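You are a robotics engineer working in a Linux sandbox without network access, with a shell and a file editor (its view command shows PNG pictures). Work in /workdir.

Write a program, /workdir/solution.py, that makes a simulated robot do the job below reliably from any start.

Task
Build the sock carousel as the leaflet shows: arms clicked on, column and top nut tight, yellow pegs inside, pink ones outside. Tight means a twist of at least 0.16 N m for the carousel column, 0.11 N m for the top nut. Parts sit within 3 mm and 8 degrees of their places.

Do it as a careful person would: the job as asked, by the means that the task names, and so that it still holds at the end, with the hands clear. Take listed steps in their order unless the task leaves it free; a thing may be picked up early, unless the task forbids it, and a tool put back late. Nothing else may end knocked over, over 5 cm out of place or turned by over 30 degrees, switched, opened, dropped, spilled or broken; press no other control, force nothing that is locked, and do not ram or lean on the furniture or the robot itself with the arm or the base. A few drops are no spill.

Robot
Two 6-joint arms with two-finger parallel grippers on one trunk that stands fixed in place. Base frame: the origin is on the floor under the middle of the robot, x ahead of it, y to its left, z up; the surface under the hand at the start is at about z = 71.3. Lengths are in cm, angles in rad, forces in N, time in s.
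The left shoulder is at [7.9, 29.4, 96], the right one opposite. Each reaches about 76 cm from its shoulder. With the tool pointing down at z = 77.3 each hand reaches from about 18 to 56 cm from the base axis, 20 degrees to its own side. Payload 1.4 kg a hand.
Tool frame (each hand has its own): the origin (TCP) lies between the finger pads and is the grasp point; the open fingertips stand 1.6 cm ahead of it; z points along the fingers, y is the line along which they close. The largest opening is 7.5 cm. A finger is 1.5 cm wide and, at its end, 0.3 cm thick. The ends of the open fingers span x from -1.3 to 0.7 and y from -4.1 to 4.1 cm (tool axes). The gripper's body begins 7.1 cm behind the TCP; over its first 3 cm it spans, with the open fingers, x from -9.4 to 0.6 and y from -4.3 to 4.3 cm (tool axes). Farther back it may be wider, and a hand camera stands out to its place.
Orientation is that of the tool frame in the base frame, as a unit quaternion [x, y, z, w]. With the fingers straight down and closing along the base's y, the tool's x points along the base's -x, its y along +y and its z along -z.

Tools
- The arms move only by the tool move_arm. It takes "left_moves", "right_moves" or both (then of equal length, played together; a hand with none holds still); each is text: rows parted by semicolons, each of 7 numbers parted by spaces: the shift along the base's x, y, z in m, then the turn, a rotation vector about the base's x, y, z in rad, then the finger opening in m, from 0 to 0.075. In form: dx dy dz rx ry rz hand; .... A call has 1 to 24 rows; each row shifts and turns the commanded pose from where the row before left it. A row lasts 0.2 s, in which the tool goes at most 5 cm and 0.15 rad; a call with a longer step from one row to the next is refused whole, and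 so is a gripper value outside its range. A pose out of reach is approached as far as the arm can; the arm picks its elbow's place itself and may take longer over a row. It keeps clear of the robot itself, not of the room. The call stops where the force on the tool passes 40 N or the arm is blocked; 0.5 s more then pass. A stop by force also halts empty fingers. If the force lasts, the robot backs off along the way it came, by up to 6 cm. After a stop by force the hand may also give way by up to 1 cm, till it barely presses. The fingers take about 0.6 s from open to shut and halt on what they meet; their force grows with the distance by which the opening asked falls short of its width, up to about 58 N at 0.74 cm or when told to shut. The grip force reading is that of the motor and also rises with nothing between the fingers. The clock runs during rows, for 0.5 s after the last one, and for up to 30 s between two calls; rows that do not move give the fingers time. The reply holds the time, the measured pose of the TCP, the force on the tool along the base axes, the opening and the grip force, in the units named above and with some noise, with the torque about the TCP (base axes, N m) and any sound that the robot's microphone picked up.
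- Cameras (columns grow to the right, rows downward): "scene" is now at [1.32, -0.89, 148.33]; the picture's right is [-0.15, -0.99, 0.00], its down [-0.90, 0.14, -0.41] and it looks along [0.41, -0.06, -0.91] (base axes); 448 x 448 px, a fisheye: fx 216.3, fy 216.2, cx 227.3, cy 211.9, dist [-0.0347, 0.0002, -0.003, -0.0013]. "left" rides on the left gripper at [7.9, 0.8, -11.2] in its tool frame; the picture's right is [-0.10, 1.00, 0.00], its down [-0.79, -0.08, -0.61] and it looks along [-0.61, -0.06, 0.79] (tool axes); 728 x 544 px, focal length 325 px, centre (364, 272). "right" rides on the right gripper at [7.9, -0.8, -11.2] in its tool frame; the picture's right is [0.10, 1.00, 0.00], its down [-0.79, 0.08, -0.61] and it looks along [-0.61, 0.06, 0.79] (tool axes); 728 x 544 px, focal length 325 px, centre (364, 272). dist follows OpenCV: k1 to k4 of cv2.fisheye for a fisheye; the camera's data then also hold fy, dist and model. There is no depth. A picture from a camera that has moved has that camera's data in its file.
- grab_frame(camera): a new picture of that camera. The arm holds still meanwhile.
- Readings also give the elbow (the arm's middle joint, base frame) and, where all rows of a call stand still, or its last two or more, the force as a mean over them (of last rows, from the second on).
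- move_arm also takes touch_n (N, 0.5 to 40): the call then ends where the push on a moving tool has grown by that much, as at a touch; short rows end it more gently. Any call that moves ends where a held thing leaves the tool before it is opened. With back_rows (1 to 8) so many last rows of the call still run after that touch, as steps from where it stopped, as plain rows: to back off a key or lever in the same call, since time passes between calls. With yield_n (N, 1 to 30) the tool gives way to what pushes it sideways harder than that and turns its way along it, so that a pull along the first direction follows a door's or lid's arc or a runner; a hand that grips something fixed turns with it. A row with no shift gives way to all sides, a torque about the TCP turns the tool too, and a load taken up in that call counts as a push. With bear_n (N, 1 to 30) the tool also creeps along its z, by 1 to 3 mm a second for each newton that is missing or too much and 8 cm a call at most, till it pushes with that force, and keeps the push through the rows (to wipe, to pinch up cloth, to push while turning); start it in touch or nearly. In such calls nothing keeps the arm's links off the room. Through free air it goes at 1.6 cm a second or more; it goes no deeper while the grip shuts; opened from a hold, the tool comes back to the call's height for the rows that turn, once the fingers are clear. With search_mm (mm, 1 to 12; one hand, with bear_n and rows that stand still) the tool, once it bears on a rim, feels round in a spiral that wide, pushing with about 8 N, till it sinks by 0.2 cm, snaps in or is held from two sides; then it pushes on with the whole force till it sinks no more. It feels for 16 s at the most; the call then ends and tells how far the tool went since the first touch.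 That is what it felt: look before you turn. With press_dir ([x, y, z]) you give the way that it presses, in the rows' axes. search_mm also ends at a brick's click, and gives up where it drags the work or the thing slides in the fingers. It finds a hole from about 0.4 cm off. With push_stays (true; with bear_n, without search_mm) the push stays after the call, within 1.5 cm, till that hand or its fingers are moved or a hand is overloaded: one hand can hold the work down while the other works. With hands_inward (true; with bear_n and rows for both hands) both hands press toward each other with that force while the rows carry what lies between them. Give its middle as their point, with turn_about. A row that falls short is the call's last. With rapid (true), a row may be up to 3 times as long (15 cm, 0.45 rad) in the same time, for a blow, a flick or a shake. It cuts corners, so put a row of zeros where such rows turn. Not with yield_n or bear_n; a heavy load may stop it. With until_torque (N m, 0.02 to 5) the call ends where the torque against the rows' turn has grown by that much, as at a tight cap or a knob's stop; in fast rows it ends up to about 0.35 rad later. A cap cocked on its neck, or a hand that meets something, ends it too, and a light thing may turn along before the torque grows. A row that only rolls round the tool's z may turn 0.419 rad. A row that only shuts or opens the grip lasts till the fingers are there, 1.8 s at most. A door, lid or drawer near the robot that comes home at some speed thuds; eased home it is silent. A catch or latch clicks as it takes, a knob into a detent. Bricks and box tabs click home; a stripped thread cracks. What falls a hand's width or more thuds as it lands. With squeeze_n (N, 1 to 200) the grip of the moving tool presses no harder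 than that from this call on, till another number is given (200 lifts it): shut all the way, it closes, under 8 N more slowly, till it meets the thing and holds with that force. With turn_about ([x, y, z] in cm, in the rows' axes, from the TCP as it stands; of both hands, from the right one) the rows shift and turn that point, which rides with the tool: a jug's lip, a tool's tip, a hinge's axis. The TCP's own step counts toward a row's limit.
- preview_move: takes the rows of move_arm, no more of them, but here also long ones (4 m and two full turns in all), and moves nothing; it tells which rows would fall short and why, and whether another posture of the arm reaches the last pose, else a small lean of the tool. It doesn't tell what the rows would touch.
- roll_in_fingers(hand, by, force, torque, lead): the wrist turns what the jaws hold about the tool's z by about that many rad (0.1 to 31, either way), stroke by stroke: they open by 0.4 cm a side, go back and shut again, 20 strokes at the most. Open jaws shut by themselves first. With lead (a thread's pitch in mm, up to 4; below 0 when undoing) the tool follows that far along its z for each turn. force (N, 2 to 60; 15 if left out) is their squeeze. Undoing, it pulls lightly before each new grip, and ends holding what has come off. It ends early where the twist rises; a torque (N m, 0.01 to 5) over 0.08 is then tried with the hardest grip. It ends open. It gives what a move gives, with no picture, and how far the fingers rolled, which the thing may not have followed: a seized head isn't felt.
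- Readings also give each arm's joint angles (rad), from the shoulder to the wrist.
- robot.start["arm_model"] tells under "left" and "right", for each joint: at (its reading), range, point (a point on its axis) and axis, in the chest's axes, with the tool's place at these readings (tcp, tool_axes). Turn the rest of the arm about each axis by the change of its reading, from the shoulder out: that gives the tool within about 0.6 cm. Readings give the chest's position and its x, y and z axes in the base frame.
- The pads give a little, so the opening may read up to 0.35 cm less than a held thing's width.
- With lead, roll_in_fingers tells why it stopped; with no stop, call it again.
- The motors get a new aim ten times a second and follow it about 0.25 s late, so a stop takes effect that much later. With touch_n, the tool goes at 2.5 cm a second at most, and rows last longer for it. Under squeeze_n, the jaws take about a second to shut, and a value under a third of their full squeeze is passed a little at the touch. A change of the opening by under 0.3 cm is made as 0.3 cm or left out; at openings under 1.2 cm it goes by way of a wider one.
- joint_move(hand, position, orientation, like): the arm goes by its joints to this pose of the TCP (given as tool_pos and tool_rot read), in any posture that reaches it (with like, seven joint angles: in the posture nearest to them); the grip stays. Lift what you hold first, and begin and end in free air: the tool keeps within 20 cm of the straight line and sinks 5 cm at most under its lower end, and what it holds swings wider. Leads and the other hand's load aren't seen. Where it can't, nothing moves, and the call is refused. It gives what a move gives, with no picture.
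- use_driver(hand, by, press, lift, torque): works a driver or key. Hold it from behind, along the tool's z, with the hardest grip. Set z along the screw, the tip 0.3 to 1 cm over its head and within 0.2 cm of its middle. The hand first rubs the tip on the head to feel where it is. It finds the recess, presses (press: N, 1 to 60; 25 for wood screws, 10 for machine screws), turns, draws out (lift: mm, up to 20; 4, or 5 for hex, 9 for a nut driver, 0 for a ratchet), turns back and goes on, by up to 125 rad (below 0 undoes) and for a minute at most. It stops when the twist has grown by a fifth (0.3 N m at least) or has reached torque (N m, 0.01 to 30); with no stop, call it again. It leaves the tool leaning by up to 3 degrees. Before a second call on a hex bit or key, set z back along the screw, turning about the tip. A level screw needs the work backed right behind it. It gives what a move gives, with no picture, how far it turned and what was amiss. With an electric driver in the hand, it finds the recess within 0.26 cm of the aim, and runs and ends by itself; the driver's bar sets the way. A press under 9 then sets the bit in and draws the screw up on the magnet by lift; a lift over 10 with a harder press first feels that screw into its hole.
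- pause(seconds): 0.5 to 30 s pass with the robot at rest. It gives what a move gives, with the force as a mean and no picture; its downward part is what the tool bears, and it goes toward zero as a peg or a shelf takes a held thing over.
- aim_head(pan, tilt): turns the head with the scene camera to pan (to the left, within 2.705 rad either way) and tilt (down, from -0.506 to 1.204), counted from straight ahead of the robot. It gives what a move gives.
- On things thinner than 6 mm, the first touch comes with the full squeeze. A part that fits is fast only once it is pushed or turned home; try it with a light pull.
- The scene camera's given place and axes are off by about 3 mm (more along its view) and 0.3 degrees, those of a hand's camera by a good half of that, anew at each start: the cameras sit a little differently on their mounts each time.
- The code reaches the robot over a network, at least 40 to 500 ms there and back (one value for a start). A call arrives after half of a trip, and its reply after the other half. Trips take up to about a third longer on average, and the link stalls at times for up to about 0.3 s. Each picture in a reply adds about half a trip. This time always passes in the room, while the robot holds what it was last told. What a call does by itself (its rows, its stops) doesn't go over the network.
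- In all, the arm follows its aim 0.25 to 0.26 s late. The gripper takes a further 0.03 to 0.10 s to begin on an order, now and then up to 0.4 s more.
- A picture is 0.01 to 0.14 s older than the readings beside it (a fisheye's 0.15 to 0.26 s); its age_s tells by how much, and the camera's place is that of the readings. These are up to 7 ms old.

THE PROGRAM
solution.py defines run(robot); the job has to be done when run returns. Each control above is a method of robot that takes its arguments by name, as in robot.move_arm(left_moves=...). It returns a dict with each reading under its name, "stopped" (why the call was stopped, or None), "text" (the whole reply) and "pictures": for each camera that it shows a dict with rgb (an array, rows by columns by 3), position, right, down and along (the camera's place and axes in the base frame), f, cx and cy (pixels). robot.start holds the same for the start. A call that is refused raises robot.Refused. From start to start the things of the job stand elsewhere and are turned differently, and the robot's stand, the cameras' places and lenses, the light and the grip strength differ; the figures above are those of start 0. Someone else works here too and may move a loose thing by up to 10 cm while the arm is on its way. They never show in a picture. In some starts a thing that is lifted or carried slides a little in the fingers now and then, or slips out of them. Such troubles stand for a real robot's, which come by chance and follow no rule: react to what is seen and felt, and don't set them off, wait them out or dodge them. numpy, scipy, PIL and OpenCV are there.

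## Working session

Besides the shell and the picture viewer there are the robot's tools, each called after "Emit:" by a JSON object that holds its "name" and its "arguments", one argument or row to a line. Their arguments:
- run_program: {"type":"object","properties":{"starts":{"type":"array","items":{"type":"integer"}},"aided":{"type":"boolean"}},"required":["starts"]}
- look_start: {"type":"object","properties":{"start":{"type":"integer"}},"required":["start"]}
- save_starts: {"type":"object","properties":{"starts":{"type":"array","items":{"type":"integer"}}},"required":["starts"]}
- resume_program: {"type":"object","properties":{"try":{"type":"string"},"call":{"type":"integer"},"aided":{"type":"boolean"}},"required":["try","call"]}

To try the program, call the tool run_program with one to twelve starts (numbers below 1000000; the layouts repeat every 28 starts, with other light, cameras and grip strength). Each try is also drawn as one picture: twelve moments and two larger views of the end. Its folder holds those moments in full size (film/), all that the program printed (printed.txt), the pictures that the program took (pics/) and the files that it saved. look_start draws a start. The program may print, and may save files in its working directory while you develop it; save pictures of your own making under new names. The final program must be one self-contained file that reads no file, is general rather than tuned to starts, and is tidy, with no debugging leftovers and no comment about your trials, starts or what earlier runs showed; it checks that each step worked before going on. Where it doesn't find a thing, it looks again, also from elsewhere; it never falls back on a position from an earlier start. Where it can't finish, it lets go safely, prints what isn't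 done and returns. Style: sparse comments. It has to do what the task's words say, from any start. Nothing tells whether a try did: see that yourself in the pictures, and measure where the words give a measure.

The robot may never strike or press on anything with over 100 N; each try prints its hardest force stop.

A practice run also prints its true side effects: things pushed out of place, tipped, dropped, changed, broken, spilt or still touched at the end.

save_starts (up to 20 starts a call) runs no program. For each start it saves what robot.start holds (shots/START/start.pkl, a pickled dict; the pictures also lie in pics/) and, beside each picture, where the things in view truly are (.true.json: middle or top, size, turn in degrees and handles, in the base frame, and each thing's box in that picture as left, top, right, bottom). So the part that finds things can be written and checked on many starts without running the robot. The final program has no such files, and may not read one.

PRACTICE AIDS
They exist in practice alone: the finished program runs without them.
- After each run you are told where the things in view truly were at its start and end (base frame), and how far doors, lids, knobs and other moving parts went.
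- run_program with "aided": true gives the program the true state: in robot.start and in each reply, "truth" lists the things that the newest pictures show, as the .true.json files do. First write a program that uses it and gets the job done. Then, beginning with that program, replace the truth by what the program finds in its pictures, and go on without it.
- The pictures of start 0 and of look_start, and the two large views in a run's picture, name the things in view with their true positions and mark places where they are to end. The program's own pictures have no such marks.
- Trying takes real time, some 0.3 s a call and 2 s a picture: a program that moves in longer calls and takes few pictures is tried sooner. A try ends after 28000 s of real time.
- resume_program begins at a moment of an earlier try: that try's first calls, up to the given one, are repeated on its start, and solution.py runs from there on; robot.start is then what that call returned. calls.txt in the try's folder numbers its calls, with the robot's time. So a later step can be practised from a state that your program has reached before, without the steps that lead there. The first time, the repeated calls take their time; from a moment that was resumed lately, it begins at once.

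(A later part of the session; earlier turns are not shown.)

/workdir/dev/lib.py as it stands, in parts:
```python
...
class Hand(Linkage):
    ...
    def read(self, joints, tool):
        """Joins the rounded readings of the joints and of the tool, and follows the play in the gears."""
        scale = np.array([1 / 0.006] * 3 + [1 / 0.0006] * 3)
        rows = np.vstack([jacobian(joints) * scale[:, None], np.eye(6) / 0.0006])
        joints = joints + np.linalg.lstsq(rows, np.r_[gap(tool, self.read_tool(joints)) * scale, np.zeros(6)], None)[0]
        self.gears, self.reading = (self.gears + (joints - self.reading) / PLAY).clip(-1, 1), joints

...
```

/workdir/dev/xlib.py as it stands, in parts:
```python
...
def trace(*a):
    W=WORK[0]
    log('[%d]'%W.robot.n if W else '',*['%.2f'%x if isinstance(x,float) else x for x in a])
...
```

```bash
cd /workdir && cat > dev/dips.py <<'E'
"""python3 dev/dips.py RUN.start first last : the last look before each dip"""
import sys,re,glob
a,b=sys.argv[1].split('.'); L=open('/workdir/runs/%03d_start%s/trace.txt'%(int(a),b)).read().split('\n')
for i,l in enumerate(L):
    m=re.match(r'\[(\d+)\] dip (.*)',l)
    if m and int(sys.argv[2])<=int(m[1])<=int(sys.argv[3]):
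        err=[x for x in L[i-4:i] if 'ERR' in x][-1]; sunk=[x for x in L[i:i+5] if 'sunk' in x]
        print(m[1],re.sub(r' +',' ',L[i-1].split('miss')[1]),err.split('met')[1].split('dz')[0],err.split('lean')[1],'| dip',re.sub(r' +',' ',m[2])[:70],'|',re.sub(r' +',' ',sunk[0].split(']',1)[1]) if sunk else '')
E
python3 dev/dips.py 51.4 348 545; python3 dev/dips.py 51.4 934 1071; echo; python3 dev/dips.py 51.6 317 440; echo;  python3 dev/dips.py 51.2 313 445; echo; python3 dev/dips.py 51.9 189 367
```

```text
371  [ 0.26 -0.48 -0.32 0.22 0.02 0.23]  0.82/52 0.92/789   40 along -0.27 prior -0.33 lat 0.12 | dip 0.05 [-2.1 -3.1 4.9] [([27.6, 23.1, 87.4], 102.0, 0, 86.8)] |  sunk -0.04 [0. 0. 0.]
380  [ 0.09 0.4 0.28 -0.48 -0.33 0.23]  0.77/56 0.93/783   40 along -0.21 prior -0.27 lat 0.08 | dip 0.04 [-2.1 -4. 2.5] [([27.8, 23.1, 87.3], 100.0, 1, 86.7)] |  sunk -0.04 [ 0.02 -0.06 0.03]
399  [ 0.59 -0.76 -0.45 -0.03 -0.34 -0.01]  0.83/71 0.93/778   40 along -0.19 prior -0.26 lat 0.04 | dip 0.08 [-3.1 -5.3 2.1] [([27.5, 23.0, 87.3], 103.0, 1, 86.7)] |  sunk -0.03 [ 0.02 -0.07 0.03]
413  [ 0.31 0.08 -0.52 -0.04 0.1 -0.13]  0.85/51 0.92/793   40 along -0.23 prior -0.29 lat 0.10 | dip 0.06 [-2. -2.9 2.5] [([27.6, 23.1, 87.4], 101.0, 0, 86.8)] |  sunk -0.04 [ 0.01 -0.05 0.02]
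424  [-0.72 -0.31 -0.4 0.22 0.08 -0.03]  0.75/51 0.92/790   40 along -0.29 prior -0.35 lat 0.08 | dip 0.05 [-1.5 -2.3 2.8] [([27.7, 23.2, 87.4], 102.0, 1, 86.8)] |  sunk -0.03 [ 0.02 -0.07 0.03]
438  [-0.18 -0.25 0.62 0.4 -0.06 -0.95]  0.83/70 0.90/796   40 along -0.21 prior -0.27 lat 0.04 | dip 0.08 [-1.7 -4.3 1.8] [([27.4, 23.1, 87.3], 104.0, 1, 86.8)] |  sunk -0.03 [ 0.02 -0.06 0.02]
452  [ 0.62 -0.5 0.39 -0.03 -0.41 -0.19]  0.82/75 0.94/780   40 along -0.30 prior -0.35 lat 0.06 | dip 0.14 [-1.7 -4.2 2.3] [([27.6, 22.9, 87.2], 102.0, 1, 86.6)] |  sunk 0.03 [ 0.02 -0.06 0.02]
468  [-0.9 0.27 0.15 -0.3 -0.05 0.53]  0.80/49 0.92/814   40 along -0.28 prior -0.32 lat 0.08 | dip -0.02 [-3.5 -5.2 2.4] [([27.8, 23.5, 87.4], 100.0, 1, 86.8)] |  sunk -0.04 [-0.01 0.05 -0.02]
481  [ 0.5 0.42 0.37 0.34 -0.1 -0.39]  0.87/54 0.93/787   40 along -0.27 prior -0.33 lat 0.08 | dip 0.15 [-2.7 -4.2 1.6] [([27.8, 22.9, 87.2], 102.0, 1, 86.7)] |  sunk 0.07 [ 0.02 -0.08 0.03]
493  [-0.39 0.73 0.3 0.01 0.17 -0.72]  0.75/48 0.92/813   40 along -0.24 prior -0.31 lat 0.08 | dip 0.03 [-0.9 -3.1 3.5] [([27.7, 23.6, 87.4], 102.0, 1, 86.8)] |  sunk -0.04 [-0.03 0.12 -0.05]
504  [-0.33 -0.18 0.79 -0.17 0.04 0.41]  0.83/51 0.93/793   40 along -0.25 prior -0.30 lat 0.10 | dip 0.07 [ 0.1 -1. 3.7] [([27.7, 23.0, 87.3], 101.0, 0, 86.8)] |  sunk -0.01 [ 0.02 -0.07 0.03]
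517  [-0.18 -0.26 0.53 0.14 0.14 -0.16]  0.78/53 0.93/799   40 along -0.28 prior -0.35 lat 0.03 | dip 0.04 [-2.6 -4.2 3. ] [([27.4, 23.0, 87.4], 102.0, 0, 86.8)] |  sunk -0.03 [ 0. -0.01 0. ]
531  [-0.2 -0.25 -0.34 0.4 -0.09 0.07]  0.79/51 0.91/786   40 along -0.27 prior -0.32 lat 0.08 | dip 0.05 [-3.4 -3.6 1.3] [([27.8, 23.2, 87.3], 102.0, 1, 86.8)] |  sunk -0.04 [ 0.01 -0.05 0.02]
959  [ 0.69 0.24 -0.06 -0.58 -0.09 0.56]  0.75/51 0.89/792   40 along -0.15 prior -0.21 lat 0.12 | dip 0.09 [-3. -6.1 5.7] [([33.4, 21.1, 87.2], 42.0, 1, 86.6)] |  sunk 0.07 [0. 0. 0.]
969  [ 0.34 0.35 0.21 -0.12 -0.02 -0.16]  0.79/53 0.91/795   40 along -0.21 prior -0.26 lat 0.10 | dip -0.04 [-1.6 -3.4 3.4] [([33.5, 21.4, 87.3], 44.0, 0, 86.8)] |  sunk -0.00 [ 0.09 0.09 -0.05]
988  [-0.5 -0.43 -0.66 0.17 -0.39 -0.19]  0.76/56 0.91/784   40 along -0.21 prior -0.26 lat 0.04 | dip 0.02 [-2.4 -5.2 3.1] [([33.4, 21.6, 87.3], 45.0, 1, 86.7)] |  sunk -0.00 [-0. -0. 0.]
1007  [-0.54 0.15 -0.7 0.18 -0.88 -0.34]  0.79/57 0.88/771   40 along -0.17 prior -0.23 lat 0.08 | dip 0.04 [-0.7 -5.4 3.1] [([33.4, 21.5, 87.2], 45.0, 2, 86.5)] |  sunk 0.01 [-0. -0. 0.]
1030  [-0.05 0.86 -0.17 -0.09 -1.13 0.67]  0.74/57 0.91/776   40 along -0.20 prior -0.26 lat 0.12 | dip 0.03 [-1.2 -5.9 3.6] [([33.7, 21.0, 87.1], 41.0, 3, 86.4)] |  sunk -0.00 [ 0.01 0.01 -0.01]
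1048  [-0.11 -0.03 -0.45 -0.26 0.13 0.35]  0.73/49 0.92/799   40 along -0.19 prior -0.25 lat 0.12 | dip 0.02 [-2. -4.6 3. ] [([33.5, 21.4, 87.3], 43.0, 1, 86.8)] |  sunk -0.00 [-0. -0. 0.]
1057  [ 0.13 0.25 0.31 -0.35 -0.27 0.42]  0.72/52 0.91/788   40 along -0.14 prior -0.21 lat 0.10 | dip 0.76 [-2.2 -4.6 1.1] [([33.3, 21.0, 86.4], 43.0, 2, 85.8)] |  sunk 0.78 [-0. -0. 0.]

340  [-0.62 -0.09 0.23 -0.41 -0.7 -0.31]  0.87/121 0.88/195   40 along -0.04 prior -0.09 lat 0.05 | dip 0.39 [-2.5 1. 7. ] [([21.2, 17.9, 87.2], -141.0, 1, 86.7)] |  sunk 0.14 [0. 0. 0.]
355  [ 0.63 0.05 0.02 -0.18 -0.38 -0.23]  0.86/124 0.84/191   40 along -0.01 prior -0.06 lat 0.08 | dip -0.01 [-3.6 0. 11.9] [([21.5, 18.3, 87.2], -145.0, 4, 86.5)] |  sunk 0.00 [ 0.23 0.16 -0.09]
370  [ 0.07 0.06 -0.05 -0.27 -0.11 -0.44]  0.84/124 0.85/195   40 along -0.05 prior -0.08 lat 0.04 | dip 0.15 [-4.3 -0.2 11.1] [([21.0, 18.2, 87.2], -145.0, 3, 86.6)] |  sunk 0.09 [ 0. 0. -0.]
390  [-0.14 0.14 0.19 -0.3 -0.74 -0.47]  0.86/126 0.85/190   40 along -0.08 prior -0.12 lat 0.07 | dip -0.00 [-3.8 0.4 10.8] [([21.2, 18.3, 87.2], -145.0, 4, 86.4)] |  sunk -0.00 [ 0.15 0.09 -0.06]
402  [ 0.3 -0.32 0.18 -0.48 -0.72 -0.32]  0.83/124 0.81/189   40 along -0.09 prior -0.13 lat 0.04 | dip 0.14 [-3.5 -0.5 9. ] [([21.1, 18.1, 87.1], -145.0, 3, 86.3)] |  sunk 0.09 [-0. -0. 0.]
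415  [ 0.27 0.67 0.12 -0.03 -0.61 -0.6 ]  0.88/122 0.84/188   40 along -0.10 prior -0.14 lat 0.04 | dip 0.00 [-3.8 -0.3 11.6] [([21.3, 18.4, 87.2], -146.0, 4, 86.4)] |  sunk 0.00 [ 0.16 0.1 -0.06]
430  [-0.4 -0.19 0.2 -0.39 -0.61 -0.49]  0.85/128 0.83/193   40 along -0.08 prior -0.12 lat 0.12 | dip 0.72 [-0.4 0.1 2.9] [([21.0, 18.1, 86.5], -144.0, 3, 85.9)] |  sunk 0.71 [ 0. 0. -0.]

338  [ 0.01 0.61 0.07 0.47 -0.19 0.68]  0.87/53 0.97/265   30 along -0.05 prior -0.13 lat 0.09 | dip 0.18 [-2.9 1.7 8. ] [([28.2, 22.5, 87.2], 92.0, 1, 86.6)] |  sunk 0.13 [0. 0. 0.]
358  [ 0.53 1.03 0.27 0.04 -0.75 -0.22]  0.94/84 0.96/277   30 along -0.11 prior -0.19 lat 0.11 | dip -0.04 [-3.7 3.1 10.9] [([28.2, 22.2, 87.2], 94.0, 3, 86.4)] |  sunk 0.02 [-0.01 -0.19 -0.1 ]
369  [ 0.39 0.25 0.12 0.14 -0.03 0.3 ]  0.87/54 0.95/272   30 along -0.01 prior -0.08 lat 0.07 | dip 0.12 [-3.8 1.8 8.8] [([28.1, 22.4, 87.3], 94.0, 1, 86.7)] |  sunk 0.10 [-0. -0.02 -0.01]
381  [-0.25 0.51 0.02 0.31 -0. 0.09]  0.88/50 0.96/274   30 along 0.01 prior -0.05 lat 0.06 | dip 0.00 [-3.8 1.5 10.5] [([28.2, 22.3, 87.3], 94.0, 1, 86.8)] |  sunk 0.03 [-0. -0.16 -0.09]
400  [-0.62 0.88 -0.25 -0.41 0.39 0.24]  0.91/79 0.96/268   30 along 0.01 prior -0.04 lat 0.04 | dip 0.09 [-3.4 2.7 6.1] [([28.2, 22.4, 87.3], 93.0, 3, 86.7)] |  sunk 0.08 [-0. -0.05 -0.03]
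416  [-0.45 0.91 0.06 0.28 -0.1 -0.12]  0.89/84 0.96/278   30 along -0.03 prior -0.08 lat 0.04 | dip 0.03 [-3.8 1.6 10.9] [([28.2, 22.2, 87.3], 94.0, 1, 86.8)] |  sunk 0.03 [-0.01 -0.12 -0.07]
431  [-0.19 0.61 0.29 0.28 -0.08 0.24]  0.90/53 0.96/269   30 along 0.01 prior -0.05 lat 0.03 | dip 0.70 [0.3 0.2 1.6] [([28.1, 22.5, 86.6], 93.0, 2, 86.1)] |  sunk 0.77 [-0. -0.04 -0.02]

207  [-0.09 0.11 0.68 -0.09 -0.1 0.18]  0.88/84 0.89/54   20 along -0.15 prior -0.24 lat 0.01 | dip 0.08 [-2.9 -4.2 3.1] [([33.9, 2.9, 87.3], -140.0, 1, 86.7)] |  sunk 0.00 [0. 0. 0.]
216  [ 0.19 -0.52 -0.71 -0.11 0.1 0.3 ]  0.90/82 0.86/58   20 along -0.16 prior -0.24 lat 0.08 | dip 0.02 [-3.9 -4.2 1.8] [([33.9, 2.8, 87.3], -140.0, 1, 86.7)] |  sunk 0.02 [ 0. 0. -0.]
224  [-0.78 0.05 -0.02 -0.1 -0.09 -0.17]  0.81/91 0.87/53   20 along -0.13 prior -0.22 lat 0.02 | dip 0.07 [-3.5 -3.3 2.3] [([33.9, 2.9, 87.3], -140.0, 1, 86.7)] |  sunk 0.03 [ 0.02 0.01 -0.02]
235  [ 0.39 -0.08 -0.1 -0.04 0.36 0.4 ]  0.88/90 0.79/57   20 along -0.28 prior -0.36 lat 0.08 | dip -0.07 [-3.8 -4.5 1.9] [([33.9, 3.0, 87.4], -141.0, 1, 86.8)] |  sunk -0.04 [ 0.02 0.02 -0.02]
245  [-0.46 0.01 0.12 0.03 -0.09 -0.15]  0.87/93 0.86/51   20 along -0.20 prior -0.29 lat 0.03 | dip 0.69 [-2.7 -3.5 0.9] [([34.0, 2.6, 86.7], -138.0, 1, 86.1)] |  sunk 0.67 [-0.03 -0.03 0.04]
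276  [ 0.96 -0.31 0.27 -0.11 0.14 -0.51]  0.90/93 0.76/214   0 along -0.23 prior -0.36 lat 0.06 | dip 0.53 [-2.6 2.1 3.2] [([42.6, 10.8, 86.9], 44.0, 3, 86.2)] |  sunk 0.53 [0. 0. 0.]
304  [0.43 0.8 0.45 0.04 0.08 0.31]  0.83/128 0.86/453   20 along -0.34 prior -0.43 lat 0.05 | dip -0.04 [-5.1 4.1 4.3] [([42.7, 1.9, 87.4], -48.0, 1, 86.8)] |  sunk -0.15 [0. 0. 0.]
323  [ 0.73 0.53 -0.5 -0.06 -0.3 0.87]  0.82/125 0.88/452   20 along -0.31 prior -0.43 lat 0.08 | dip 0.20 [-4.3 2.6 2.9] [([42.5, 2.1, 87.2], -49.0, 0, 86.7)] |  sunk -0.04 [-0.1 0.13 0.14]
331  [ 0.38 0.66 -0.13 -0.02 0.11 0.28]  0.87/127 0.86/455   20 along -0.30 prior -0.41 lat 0.12 | dip -0.02 [-3.4 2.5 5.2] [([42.6, 1.9, 87.4], -48.0, 1, 86.8)] |  sunk -0.14 [-0.02 0.03 0.03]
350  [ 0.76 0.61 -0.6 -0.19 -0.44 0.89]  0.82/129 0.84/453   20 along -0.29 prior -0.45 lat 0.07 | dip 0.87 [-1.5 1.8 3.2] [([42.3, 2.1, 86.4], -50.0, 2, 85.8)] |  sunk 0.67 [-0.1 0.12 0.13]
```

```bash
cd /workdir && wc -l dev/src/*.py && cat dev/src/f_hand.py
```

```text
   106 dev/src/a_geom.py
   173 dev/src/b_shapes.py
   432 dev/src/c_vision.py
   317 dev/src/d_arm.py
   194 dev/src/e_space.py
   215 dev/src/f_hand.py
   323 dev/src/g_job.py
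   739 dev/src/h_build.py
  2499 total
# ---------------------------------------------------------------- moving a hand

FRICTION = np.array([0.0075, 0.019, 0.011, 0.0095, 0.0125, 0.0125])
STIFFNESS = np.array([70, 70, 60, 10, 10, 10])
PLAY = np.array([0.003, 0.003, 0.002, 0.002, 0.003, 0.003])
SCATTER = np.array([0.0018, 0.004, 0.0035, 0.003, 0.002, 0.0015])
JOINT_SETS = np.array(list(np.ndindex((2,) * 6)))[1:]


def jacobian(joints):
    """How each joint moves the tool, in cm and rad."""
    frames = chain(joints)
    axes = np.stack([frame[..., :3, :3] @ axis for frame, axis in zip(frames, AXES)], -2)
    arms = np.stack([frames[-1][..., :3, 3] - frame[..., :3, 3] for frame in frames[:-1]], -2)
    return np.swapaxes(np.concatenate([np.cross(axes, arms), axes], -1), -1, -2)


def bend(joints, force):
    """The lead with which the soft joints make the tool press with this force."""
    return np.asarray(force) / 100 @ jacobian(joints)[..., :3, :] / STIFFNESS


@dataclass
class Load:
    """A part in the fingers; seat is its pose in the tool frame, taken is that pose as of the pick or the last slip."""
    kind: Kind
    seat: np.ndarray
    taken: np.ndarray
    width: float
    move: Move

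    @property
    def points(self):
        return carry(self.seat, cloud(self.kind.shape, 0.8))


class Hand(Linkage):
    """One arm in motion. Its joints stop short of their aim, so the aim runs ahead by a lead for each direction."""

    def __init__(self, robot, name):
        super().__init__(name, robot.start)
        self.robot, self.told, self.anchored, self.heard = robot, WIDE, False, ''
        self.reading, self.gears = np.zeros(6), np.zeros(6)
        self.load, self.last_held = None, np.full(3, -100.0)
        self.note(robot.start)
        self.aim = self.reading
        self.leads = np.array([-FRICTION, FRICTION])

    def note(self, reply):
        self.reply = reply
        self.heard += str(reply.get('heard') or '')
        self.read(self.from_reading(reply[self.name + '_joint angles']), read_pose(reply, self.name))
        self.width = reply[self.name + '_gripper_width']
        self.force = np.array(reply.get(self.name + '_mean force', reply[self.name + '_wrist_force']))
        self.torque = np.array(reply[self.name + '_torque'])
        if self.load:
            self.last_held = self.here[:3, 3]

    def read(self, joints, tool):
        """Joins the rounded readings of the joints and of the tool, and follows the play in the gears."""
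        scale = np.array([1 / 0.006] * 3 + [1 / 0.0006] * 3)
        rows = np.vstack([jacobian(joints) * scale[:, None], np.eye(6) / 0.0006])
        joints = joints + np.linalg.lstsq(rows, np.r_[gap(tool, self.read_tool(joints)) * scale, np.zeros(6)], None)[0]
        self.gears, self.reading = (self.gears + (joints - self.reading) / PLAY).clip(-1, 1), joints

    @property
    def joints(self):
        return self.reading + self.errors[24:] * self.gears

    @property
    def here(self):
        return self.tool(self.joints)

    def look(self):
        shot = self.robot.grab_frame(camera=self.name)['pictures'][self.name]
        self.read(self.reading, camera_pose(shot) @ inverse(self.mount))
        return self.develop(shot)

    def develop(self, shot):
        camera = self.here @ self.lens()
        grey = shot['rgb'][470:530, 280:460].reshape(-1, 3).mean(0)
        picture = Picture(shot['rgb'], camera, shot['f'], (shot['cx'] - 0.5, shot['cy'] - 0.5), grey)
        picture.view = View(self, self.reading, self.gears, camera)
        picture.cover_hand(self.here, self.width)
        return picture

    def send(self, aims, opening=None, **options):
        """Plays the aims as rows; tells whether all of them ran."""
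        self.told = self.told if opening is None else min(opening, WIDE)
        stops = np.vstack([self.aim, aims])
        tools = self.read_tool(stops)
        steps = gap(tools[1:], tools[:-1])
        counts = np.maximum(length(steps[:, :3]) / 4.5, length(steps[:, 3:]) / 0.14)
        counts = (counts / (3 if options.get('rapid') else 1)).astype(int) + 1
        aims = np.vstack([np.linspace(a, b, count + 1)[1:] for a, b, count in zip(stops, stops[1:], counts)])
        for first in range(0, len(aims), 24):
            batch = np.vstack([self.aim, aims[first:first + 24]])
            tools = self.read_tool(batch)
            rows = gap(tools[1:], tools[:-1]) * [0.01, 0.01, 0.01, 1, 1, 1]
            text = '; '.join(' '.join('%.6f' % value for value in (*row, self.told / 100)) for row in rows)
            self.aim = batch[-1]
            self.note(self.robot.move_arm(**{self.name + '_moves': text}, **options))
            if self.reply['stopped']:
                self.aim, self.anchored = self.reading, False
                return False
            if 'out of reach' in self.reply['text']:
                self.anchor()
        return True

    def lead_along(self, path, slack=0.0015):
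        aims, aim, at = [], self.joints + (self.aim - self.joints).clip(*self.leads), self.joints
        for stop in path:
            moves = np.abs(stop - at) > slack
            aim = np.where(moves, stop + np.where(stop > at, self.leads[1], self.leads[0]), aim)
            at = np.where(moves, stop, at)
            aims.append(aim)
        return np.array(aims)

    def follow(self, path, push=0.0, opening=None, way=-Z, **options):
        """Takes the tool along a path of joints, pressing along way with push; the fingers move first."""
        aims = np.clip(self.lead_along(path) + bend(path, push * way), self.low, self.high)
        if opening is not None and abs(min(opening, WIDE) - self.told) > 0.05:
            aims = np.vstack([self.aim, aims])
        return self.send(aims, opening, **options)

    def paced(self, start, end, pace):
        tools = self.read_tool(np.linspace(start, end, 9))
        steps = gap(tools[1:], tools[:-1])
        count = 8 * max(length(steps[:, :3]).max() / pace, length(steps[:, 3:]).max() / (0.03 * pace + 0.005))
        return np.linspace(start, end, int(count) + 2)[1:]

    def swing(self, *stops, pace=4.0, **options):
        stops = [self.joints, *stops]
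        return self.follow(np.vstack([self.paced(a, b, pace) for a, b in zip(stops, stops[1:])]), **options)

    def line(self, target, pace):
        """Joints that take the tool straight toward target, as far as the arm reaches."""
        start = self.tool(self.joints)
        step = gap(target, start)
        count = int(max(length(step[:3]) / pace, length(step[3:]) / 0.12)) + 1
        path = self.joints_for(nudge(start, np.outer(np.arange(count + 1) / count, step)))
        path = path[np.cumprod(self.leeway(path) > -0.02) > 0]
        return path[1:] if len(path) > 1 else self.joints[None]

    def slide(self, target, pace=1.5, **options):
        return self.follow(self.line(target, pace), **options)

    def stay(self, rows, opening=None, **options):
        return self.send(np.tile(self.aim, (rows, 1)), opening, **options)

    def relax(self):
        """Takes the strain off the joints, so that nothing springs when the fingers open."""
        self.send(np.tile(self.joints + self.leads.mean(0), (2, 1)))

    def step_to(self, goal, least=0.0015):
        """A short step in free air, from which the leads are learnt. No aim stays where its joint is about to slip."""
        start = self.joints
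        way, moved = (goal > start).astype(int), np.flatnonzero(np.abs(goal - start) > least)
        aims = self.lead_along(np.vstack([self.paced(start, goal, 0.8), goal, goal]), least)
        rest = goal + (aims[-1] - goal).clip(*(self.leads + np.outer([0.4, -0.4], FRICTION)))
        if not self.send(np.vstack([aims, rest]).clip(self.low, self.high)):
            raise Trouble('the %s hand has met something' % self.name)
        self.leads[way[moved], moved] += 0.6 * (goal - self.joints)[moved]
        self.leads = self.leads.clip(np.outer([-2, 0], FRICTION) - 0.008, np.outer([0, 2], FRICTION) + 0.008)

    def settle(self, target, within=0.1, tries=4):
        goal = self.line(target, 2.0)[-1]
        for _ in range(tries):
            miss = gap(self.tool(goal), self.here)
            if length(miss[:3]) + 4 * length(miss[3:]) > within + 0.02:
                self.step_to(goal)

    def slopes(self, tip):
        """How each joint moves a frame that rides on the tool."""
        return lever(self.here[:3, :3] @ tip[:3, 3]) @ both(self.base(self.errors)[:3, :3]) @ jacobian(self.joints)

    def miss(self, tip, rim, hover, weights):
        """How far tip is from hovering over rim so that the shoulder alone lowers it in, weighted along rim's axes."""
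        way = self.slopes(tip)[:3, 1] / self.slopes(tip)[2, 1]
        weight = weights @ both(rim[:3, :3]).T
        weight[:, 2] -= weight[:, :2] @ way[:2] * bool(hover)
        return weight @ gap(shifted(rim, hover * way), self.here @ tip), weight @ self.slopes(tip)

    def trim(self, *aim, tries=4):
        """Takes out the miss with those joints that do it most exactly."""
        for _ in range(tries):
            miss, slopes = self.miss(*aim)
            if length(miss) < 0.8:
                break
            steps = np.linalg.pinv(slopes * JOINT_SETS[:, None]) @ miss
            left = ((steps @ slopes.T - miss) ** 2).sum(1) + JOINT_SETS @ (length(slopes.T) * SCATTER) ** 2
            self.step_to(self.joints + steps[left.argmin()], 1e-4)

    def dip(self, tip, depth):
        """Lowers tip by the shoulder alone."""
        self.follow(self.joints - np.outer([0.5, 1, 1], depth / self.slopes(tip)[2, 1] * np.eye(6)[1]))

    def points(self, opening=0.0):
        return hand_points(max(self.width, opening), self.load and self.load.points)

    def holds(self):
        return bool(self.load) and -0.5 < self.width - self.load.width < 0.35

    def check_load(self):
        if not self.holds():
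            raise Trouble('the %s is not held properly' % self.load.kind.name)

    def anchor(self):
        """Makes the aim known again after the robot has moved it by itself."""
        tool = self.read_tool(self.reading)
        self.aim, self.anchored = self.reading, False
        with suppress(self.robot.Refused):
            self.note(self.robot.joint_move(hand=self.name, position=list(tool[:3, 3]), like=list(self.to_reading(self.aim)),
                                            orientation=list(Rotation.from_matrix(tool[:3, :3]).as_quat())))
            self.anchored = True
```

```bash
cd /workdir && cat dev/src/g_job.py
```

```text
# ---------------------------------------------------------------- the job

def tool_pose(at, facing, tilt=0.0, roll=0.0):
    """Fingers down, leaning their tips by tilt toward the heading facing, and rolled about themselves."""
    return pose(at) @ about(Z, facing) @ about(Y, PI - tilt) @ about(Z, roll)


PARKED = np.array([-1.2, -0.15, 1.8, 1.49, 0, 0])


class Workplace:
    def __init__(self, robot):
        self.robot, self.random = robot, np.random.default_rng(1)
        self.hands = [Hand(robot, name) for name in ('left', 'right')]
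        self.carousel, self.tight, self.doubt = None, set(), 0
        for hand in self.hands:
            hand.anchor()
            hand.swing(np.r_[hand.aim[0], PARKED[1:]], self.parking(hand))
        robot.aim_head(pan=-0.15, tilt=0.95)
        self.room = Room(self.overview())
        self.ground = Heights.ground(self.room, self.hands)
        self.map = Map(self.room, self.hands)

    def overview(self):
        plan = plan_view(self.robot.grab_frame(camera='scene')['pictures']['scene'])
        plan.view = View(None, None, None, plan.camera)
        return plan

    def loose(self, kind):
        return kind.count - (self.carousel.count(kind) if self.carousel else 0)

    @staticmethod
    def parking(hand):
        return PARKED * [hand.side, 1, 1, 1, 1, 1]

    def heights(self, *without):
        bodies = [(part.kind.shape, part.frame) for part in self.map.parts if part not in without]
        return Heights(self.ground, bodies + (self.carousel.bodies() if self.carousel else []))

    @staticmethod
    def route(hand, goal, points, heights, margin):
        """Stops on a free way to goal: straight if it can be, else over higher or drawn-in postures."""
        def clear(a, b):
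            path = hand.paced(a, b, 1.5)
            need = np.full(len(path), margin)
            need[:4], need[-4:] = min(margin, ends.get(id(a), margin)), min(margin, ends.get(id(b), margin))
            return (heights.arm_clearance(hand, path, points) >= np.maximum(need, MARGINS[0])).all()

        def above(joints):
            lifted = [hand.joints_for(shifted(hand.tool(joints), rise * Z)) for rise in (4, 9, 15)]
            raised = [joints - [0, bend, 0, 0, 0, 0] for bend in (0.15, 0.35)]
            drawn = [np.r_[joints[0], lift, 1.55, 1.3, 0, joints[5]] for lift in (0.1, -0.3)]
            return [joints] + [stop for stop in lifted + raised + drawn if hand.leeway(stop) > 0.02 and clear(joints, stop)]
        start = hand.joints.copy()
        ends = {id(joints): float(heights.arm_clearance(hand, joints[None], points)[0]) for joints in (start, goal)}
        if clear(start, goal):
            return [goal]
        pairs = [(a, b) for b in above(goal) for a in above(start)]
        for a, b in sorted(pairs, key=lambda ab: length(ab[0] - start) + length(ab[0] - ab[1]) + length(ab[1] - goal)):
            if clear(a, b):
                return [stop for stop in (a, b) if stop is not start and stop is not goal] + [goal]
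        return None

    def park(self, hands):
        for hand in hands:
            if np.abs(hand.aim - self.parking(hand)).max() > 0.15:
                self.go(hand, self.parking(hand))
            hand.anchored = False

    def travel(self, hand, goal, opening=None):
        self.park([other for other in self.hands if other is not hand])
        self.go(hand, goal, opening)

    def go(self, hand, goal, opening=None):
        if hand.leeway(goal) < -0.02:
            raise Trouble('the %s arm does not reach so far' % hand.name)
        if not hand.anchored:
            hand.anchor()
        points, heights = hand.points(opening or 0), self.heights()
        stops = next(filter(None, (self.route(hand, goal, points, heights, margin) for margin in (2.0, 1.0, 0.6))), None)
        if not stops:
            raise NoWay('no free way for the %s arm' % hand.name)
        if not hand.swing(*stops, opening=opening):
            raise Trouble('the %s arm was stopped: %s' % (hand.name, hand.reply['stopped']))

    def take_in(self, picture, slack):
        scene = picture.covered(self.carousel.bodies(), 0.2) if self.carousel else picture
        self.map.absorb(scene, detect(scene, self.room, slack, [kind for kind in KINDS if self.loose(kind)]), slack)
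        self.map.adjust()
        self.map.prune(self.loose)
        return scene

    def scan(self, hand):
        known = sum(view.arm is hand and len(view.notes) > 1 for view in self.map.views)
        return self.take_in(hand.look(), 1.0 if known < 2 else 0.6 if known < 5 else 0.25)

    def look_from(self, hand, joints):
        try:
            self.travel(hand, joints)
        except NoWay:
            return
        self.scan(hand)

    def viewpoints(self, hand, spots, weights, size):
        """Free postures that look toward these spots, and which of the spots each one shows."""
        rng = self.random
        aims = rng.choice(spots, size, p=weights / weights.sum()) + rng.normal(size=(size, 3)) * [4, 4, 0]
        tools = (tool_pose(aims, heading(aims - hand.shoulder[:3, 3]), rng.uniform(-0.15, 0.95, size))
                 @ about(X, rng.normal(0, 0.25, size)) @ about(Z, rng.uniform(-1.7, 1.7, size))
                 @ pose(np.outer(rng.uniform(11, 20, size), -Z)))
        joints = hand.joints_for(tools)
        joints = joints[(hand.leeway(joints) > 0.06) & (tools[:, 2, 3] > TABLE + 10)]
        joints = joints[self.heights().arm_clearance(hand, joints + [0, 0.06, 0, 0, 0, 0], hand_points(WIDE)) >= 2]
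        local = carry(inverse(hand.camera(joints, 0.0, hand.errors)), spots)
        across, down = (local[..., k] / np.maximum(local[..., 2], 0.1) for k in (0, 1))
        return joints, (np.abs(across) < 0.9) & (down > -0.7) & (down < -0.05) & (local[..., 2] < 33)

    def survey(self, hand, count):
        """Looks at the table from varied postures, chosen to show many parts and to tell the arm's errors apart."""
        looks = np.array([part.looks for part in self.map.parts], float)
        joints, shows = self.viewpoints(hand, np.array([part.middle for part in self.map.parts]), 1 + 0 * looks, 1500)
        trials = hand.errors + np.vstack([np.zeros(len(ERROR_SPREAD)), np.diag(ERROR_SPREAD) * 1e-3])
        cameras = hand.camera(joints[:, None], 0.0, trials)
        slopes = gap(cameras[:, 1:], cameras[:, :1]) * 1e3 * [1, 1, 1, 25, 25, 25] / 0.15
        slopes *= (np.minimum(shows.sum(1), 4)[:, None, None] / 4) ** 2
        known, chosen = np.eye(len(ERROR_SPREAD)), []
        for _ in range(count):
            gain = np.linalg.slogdet(np.eye(6) + np.swapaxes(slopes, 1, 2) @ np.linalg.inv(known) @ slopes)[1]
            best = np.argmax(gain + shows @ (1.5 / (1 + looks) ** 2))
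            known, looks = known + slopes[best] @ slopes[best].T, looks + shows[best]
            chosen.append(best)
        for step in range(count):
            best = min(chosen, key=lambda k: -shows[k].sum() if step < 2 else length(joints[k] - hand.aim))
            chosen.remove(best)
            self.look_from(hand, joints[best])

    def search(self, kind, count, looks):
        """Looks round the table until so many parts of this kind are known, first where the head sees their colour."""
        if len(self.map.sure(kind)) >= count:
            return True
        self.park(self.hands)
        plan = self.take_in(self.overview(), 0.3)
        plan = plan.covered([(part.kind.shape, part.frame) for part in self.map.parts if part.looks and part.merit > 0.5], 0.7)
        spots = box_points((10, -85, TABLE + 1), (85, 45, TABLE + 1), 2.5)
        spots = spots[self.room.holds(spots, 0.5)]
        colour = cv2.blur(np.float32(plan.masks[kind.colour] & plan.free & ~plan.draw(LEAFLET, self.room.leaflet)), (17, 17))
        weights = 0.004 + colour[plan.index(spots)]
        for hand in self.hands:
            weights += 0.03 * np.exp(-(length((spots - hand.last_held)[:, :2]) / 12) ** 2)
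        for _ in range(looks):
            options = [(hand, *view) for hand in self.hands for view in zip(*self.viewpoints(hand, spots, weights, 300))]
            hand, joints, shows = max(options, key=lambda option: option[2] @ weights)
            self.look_from(hand, joints)
            weights[shows] *= 0.35
            trace('search', kind.name, len(self.map.sure(kind)), count)
            if len(self.map.sure(kind)) >= count:
                return True
        return False

    @staticmethod
    def access(hand, frames, grips, heights, picking, rise=4.0):
        """For each grip, the cost of the best of these part poses (inf if none can be served), and that pose."""
        tools = (frames[:, None] @ grips.frames).reshape(-1, 4, 4)
        ways = -6 * tools[:, :3, 2] if picking else np.tile(rise * Z, (len(tools), 1))
        joints = hand.joints_for(shifted(tools[:, None], ways[:, None] * np.array([[0], [0.25], [0.6], [1]])))
        leeway = hand.leeway(joints).min(1).reshape(len(frames), -1)
        joints = joints.reshape(*leeway.shape, 4, 6)
        guess = 0.04 / np.maximum(leeway, 1e-3) + 0.1 * np.nan_to_num(joints[..., 0, 4:] ** 2).sum(-1)
        guess[leeway < 0.015] = np.inf
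        costs = np.full(len(grips.widths), np.inf)
        chosen = np.zeros(len(costs), int)
        for k, opening in enumerate(grips.openings(1.8 if picking else 1.1)):
            points = hand_points(opening)
            order = np.argsort(guess[:, k])[:np.isfinite(guess[:, k]).sum()]
            order = order[heights.clearance(carry(tools.reshape(*leeway.shape, 4, 4)[order, k], points)) > 0]
            for batch in np.array_split(order, len(order) // 6 + 1):
                if len(batch) and guess[batch[0], k] + 0.15 < costs[k]:
                    room = heights.arm_clearance(hand, joints[batch, k], points).min(1)
                    total = np.where(room > 0, guess[batch, k] + 0.3 / (room + 0.05), np.inf)
                    if total.min() < costs[k]:
                        costs[k], chosen[k] = total.min(), batch[total.argmin()]
        return costs, frames[chosen]

    def free_spots(self, heights, radius):
        """Places on the table with room round them, those in easy reach of both arms first."""
        room = cv2.distanceTransform(np.uint8(heights.top <= TABLE), cv2.DIST_L2, 5)[::5, ::5] * heights.STEP
        spots = np.c_[np.argwhere(room > -1) * 5 * heights.STEP + heights.CORNER, np.full(room.size, TABLE)]
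        reach = np.array([length((spots - hand.shoulder[:3, 3])[:, :2]) for hand in self.hands])
        score = np.minimum(room.ravel(), radius + 4) - 0.2 * np.abs(reach.min(0) - 36) - 0.1 * reach.max(0)
        score[(room.ravel() < radius + 0.5) | (reach.min(0) > 56) | ~self.room.holds(spots, radius + 1.5)] = -np.inf
        chosen = []
        while np.isfinite(score.max()) and len(chosen) < 14:
            chosen.append(spots[score.argmax()])
            score[length(spots - chosen[-1]) < 5] = -np.inf
        return chosen

    def stages(self, kind, source, heights):
        """Poses in which a part from source can be set down on the way: standing, or lying as it does."""
        here = point(source, kind.shape.middle)
        rests = [rest for rest, _, _ in kind.rests if rest[2, 2] > 0.9 or abs(rest[2, :3] @ source[2, :3]) > 0.7]
        spots = self.free_spots(heights, 2.5) + [here] * bool(self.room.holds(here, 3))
        shape = cloud(kind.shape, 0.8)
        for spot in spots:
            for rest in rests:
                upright = rest[2, 2] > 0.9
                for yaw in yaws(1 if upright and kind in (COLUMN, HUB, NUT) else 12, 2 * PI)[:6 if upright and kind.fold == 2 else 12]:
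                    frame = lying_at(kind, rest, yaw, spot)
                    points = carry(frame, shape)
                    if heights.clearance(points + 0.2 * Z) >= 1 and self.room.holds(points, 1.5).all():
                        yield frame

    def pick_costs(self, hand, part, grips, heights):
        """Like access; a standing peg may also be gripped askew, since the pads turn it true."""
        sources = variants(part.kind, part.frame)
        costs, chosen = self.access(hand, sources, grips, heights, True)
        if part.kind in PEGS.values() and part.upright and (costs + grips.costs).min() > 2.5:
            askew, turned = self.access(hand, np.vstack([sources @ about(Z, turn) for turn in (-0.35, 0.35)]), grips, heights, True)
            better = askew + 1.5 < costs
            costs[better], chosen[better] = askew[better] + 1.5, turned[better]
        return costs, chosen

    def direct(self, part, ends, heights):
        """The moves that take a part straight to one of the ends, which are moves without a source."""
        for hand in self.hands:
            own = [end for end in ends if end.hand is hand]
            if own:
                grips = sum((end.grip for end in own[1:]), own[0].grip)
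                for end, cost, source in zip(own, *self.pick_costs(hand, part, grips, heights)):
                    if np.isfinite(cost):
                        yield replace(end, cost=end.cost + cost, part=part, source=source)

    def holds_on(self, part, heights):
        """For each hand, the best grips that it can take on a part where it lies, with their costs and sources."""
        grips = sum(SPARE_GRIPS[part.kind], GRIPS[part.kind])
        for hand in self.hands:
            costs, sources = self.pick_costs(hand, part, grips, heights)
            order = np.argsort(costs + grips.costs)[:min(10, np.isfinite(costs).sum())]
            if len(order):
                yield hand, grips[order], (costs + grips.costs)[order], sources[order]

    def detours(self, part, onward):
        """Moves that set a part down elsewhere; onward gives the cost of going on from a pose."""
        kind, heights = part.kind, self.heights(part)
        holds = list(self.holds_on(part, heights))
        stages = list(self.stages(kind, part.frame, heights)) if holds else []
        moves, fee = [], DETOUR + 3 * (kind in PEGS.values())
        for index in self.random.permutation(len(stages))[:150]:
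            options = []
            for hand, grips, costs, sources in holds:
                down, targets = self.access(hand, variants(kind, stages[index]), grips, heights, False)
                k = np.argmin(costs + down)
                options.append(Move(fee + costs[k] + down[k], part, hand, grips[[k]], sources[k], targets[k]))
            move = min(options, key=lambda option: option.cost)
            if np.isfinite(move.cost):
                moves.append(replace(move, cost=move.cost + onward(move.target)))
            if sum(move.cost < FAR for move in moves) >= 10:
                break
        return moves

    def remoteness(self, place):
        return abs(min(length((place - hand.shoulder[:3, 3])[:2]) for hand in self.hands) - 42)

    def drags(self, part, heights):
        """Moves that slide a flat part over the table with the shut fingertips."""
        if part.kind not in HANDLES or not part.upright:
            return
        body, points = carry(part.frame, cloud(part.kind.shape, 0.8)) + 0.2 * Z, hand_points(0)
        ways = outward(yaws(18, 2 * PI))[:, None] * np.arange(1, 13)[:, None]
        swept = body + ways[:, :, None]
        free = (heights.clearance(swept) >= np.minimum(0.1 * np.arange(1, 13), 0.6)) & self.room.holds(swept, 0).all(-1)
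        for hand, (spots, grips, share) in product(self.hands, HANDLES[part.kind]):
            for spot in carry(part.frame, spots):
                behind = ways[:, 0] @ unit((part.middle - spot) * (X + Y))
                hooking = part.kind is NUT and share == 1
                rows = np.flatnonzero(free[:, 2] & (behind > (0.9 if hooking else -2)))
                if not len(rows) or length((spot - hand.shoulder[:3, 3])[:2]) > 76:
                    continue
                costs, sources = self.access(hand, pose(spot) @ about(Z, yaws(24, 2 * PI)), grips, heights, False)
                for k in np.argsort(costs + grips.costs)[:min(2, np.isfinite(costs).sum())]:
                    joints = hand.joints_for(shifted(sources[k] @ grips.frames[k], ways[rows]))
                    room = np.minimum.accumulate(heights.arm_clearance(hand, joints, points) * free[rows], 1)
                    for row, step in np.argwhere(room > 0):
                        if step % 3 == 2 and step < (3 if share < 1 else 6 if hooking else 12):
                            cost = DETOUR + 1 + costs[k] + grips.costs[k] + 0.3 / (room[row, step] + 0.05)
                            cost += (1 - share) * (3 - behind[rows[row]] + self.random.random())
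                            target = shifted(sources[k], ways[rows[row], step])
                            yield Move(cost, part, hand, grips[[k]], sources[k], target, share=share)

    def shifts(self, part, onward):
        """The most promising drags, with the cost of going on."""
        best = {}
        for move in sorted(self.drags(part, self.heights(part)), key=lambda option: -option.cost):
            best[tuple(np.round(move.way, 1))] = move
        moves = sorted(best.values(), key=lambda move: move.cost + 0.3 * self.remoteness(part.middle + move.way))
        return [replace(move, cost=move.cost + onward(shifted(part.frame, move.way))) for move in moves[:24]]

    def outlook(self, part):
        """A function that tells how hard the part is to grip in a pose, once all is gone but the finished carousel."""
        heights = Heights(self.ground, [(ENVELOPE, self.carousel.frame)] + [(BLOCK.shape, block.frame) for block in self.map.of(BLOCK)])
        return lambda frame: min((costs[0] for _, _, costs, _ in self.holds_on(replace(part, frame=frame), heights)), default=FAR)

    def clearings(self, part):
        """Moves that take a neighbour out of the way of a part that no hand can get at."""
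        def is_free(*gone):
            heights = self.heights(part, *gone)
            return any(self.holds_on(part, heights)) or any(
                self.remoteness(part.middle + move.way) < self.remoteness(part.middle) - 4 for move in self.drags(part, heights))
        blockers = [other for other in self.map.parts if other is not part and other.kind in GRIPS
                    and length(other.middle - part.middle) < 24]
        if not is_free(*blockers):
            return []
        for other in sorted(blockers, key=lambda other: -length(other.middle - part.middle)):
            if is_free(*(rest for rest in blockers if rest is not other)):
                blockers.remove(other)
        moves = []
        for other in blockers:
            outlook = self.outlook(other)
            moves += self.detours(other, lambda frame: outlook(frame) + max(0, 22 - length(frame[:3, 3] - part.middle)))
        return moves


DETOUR, SPIN, FAR = 2.0, 1.2, 30.0
ENVELOPE = Shape().solid(ring(11.3, 0), ring(11.3, 15))
```

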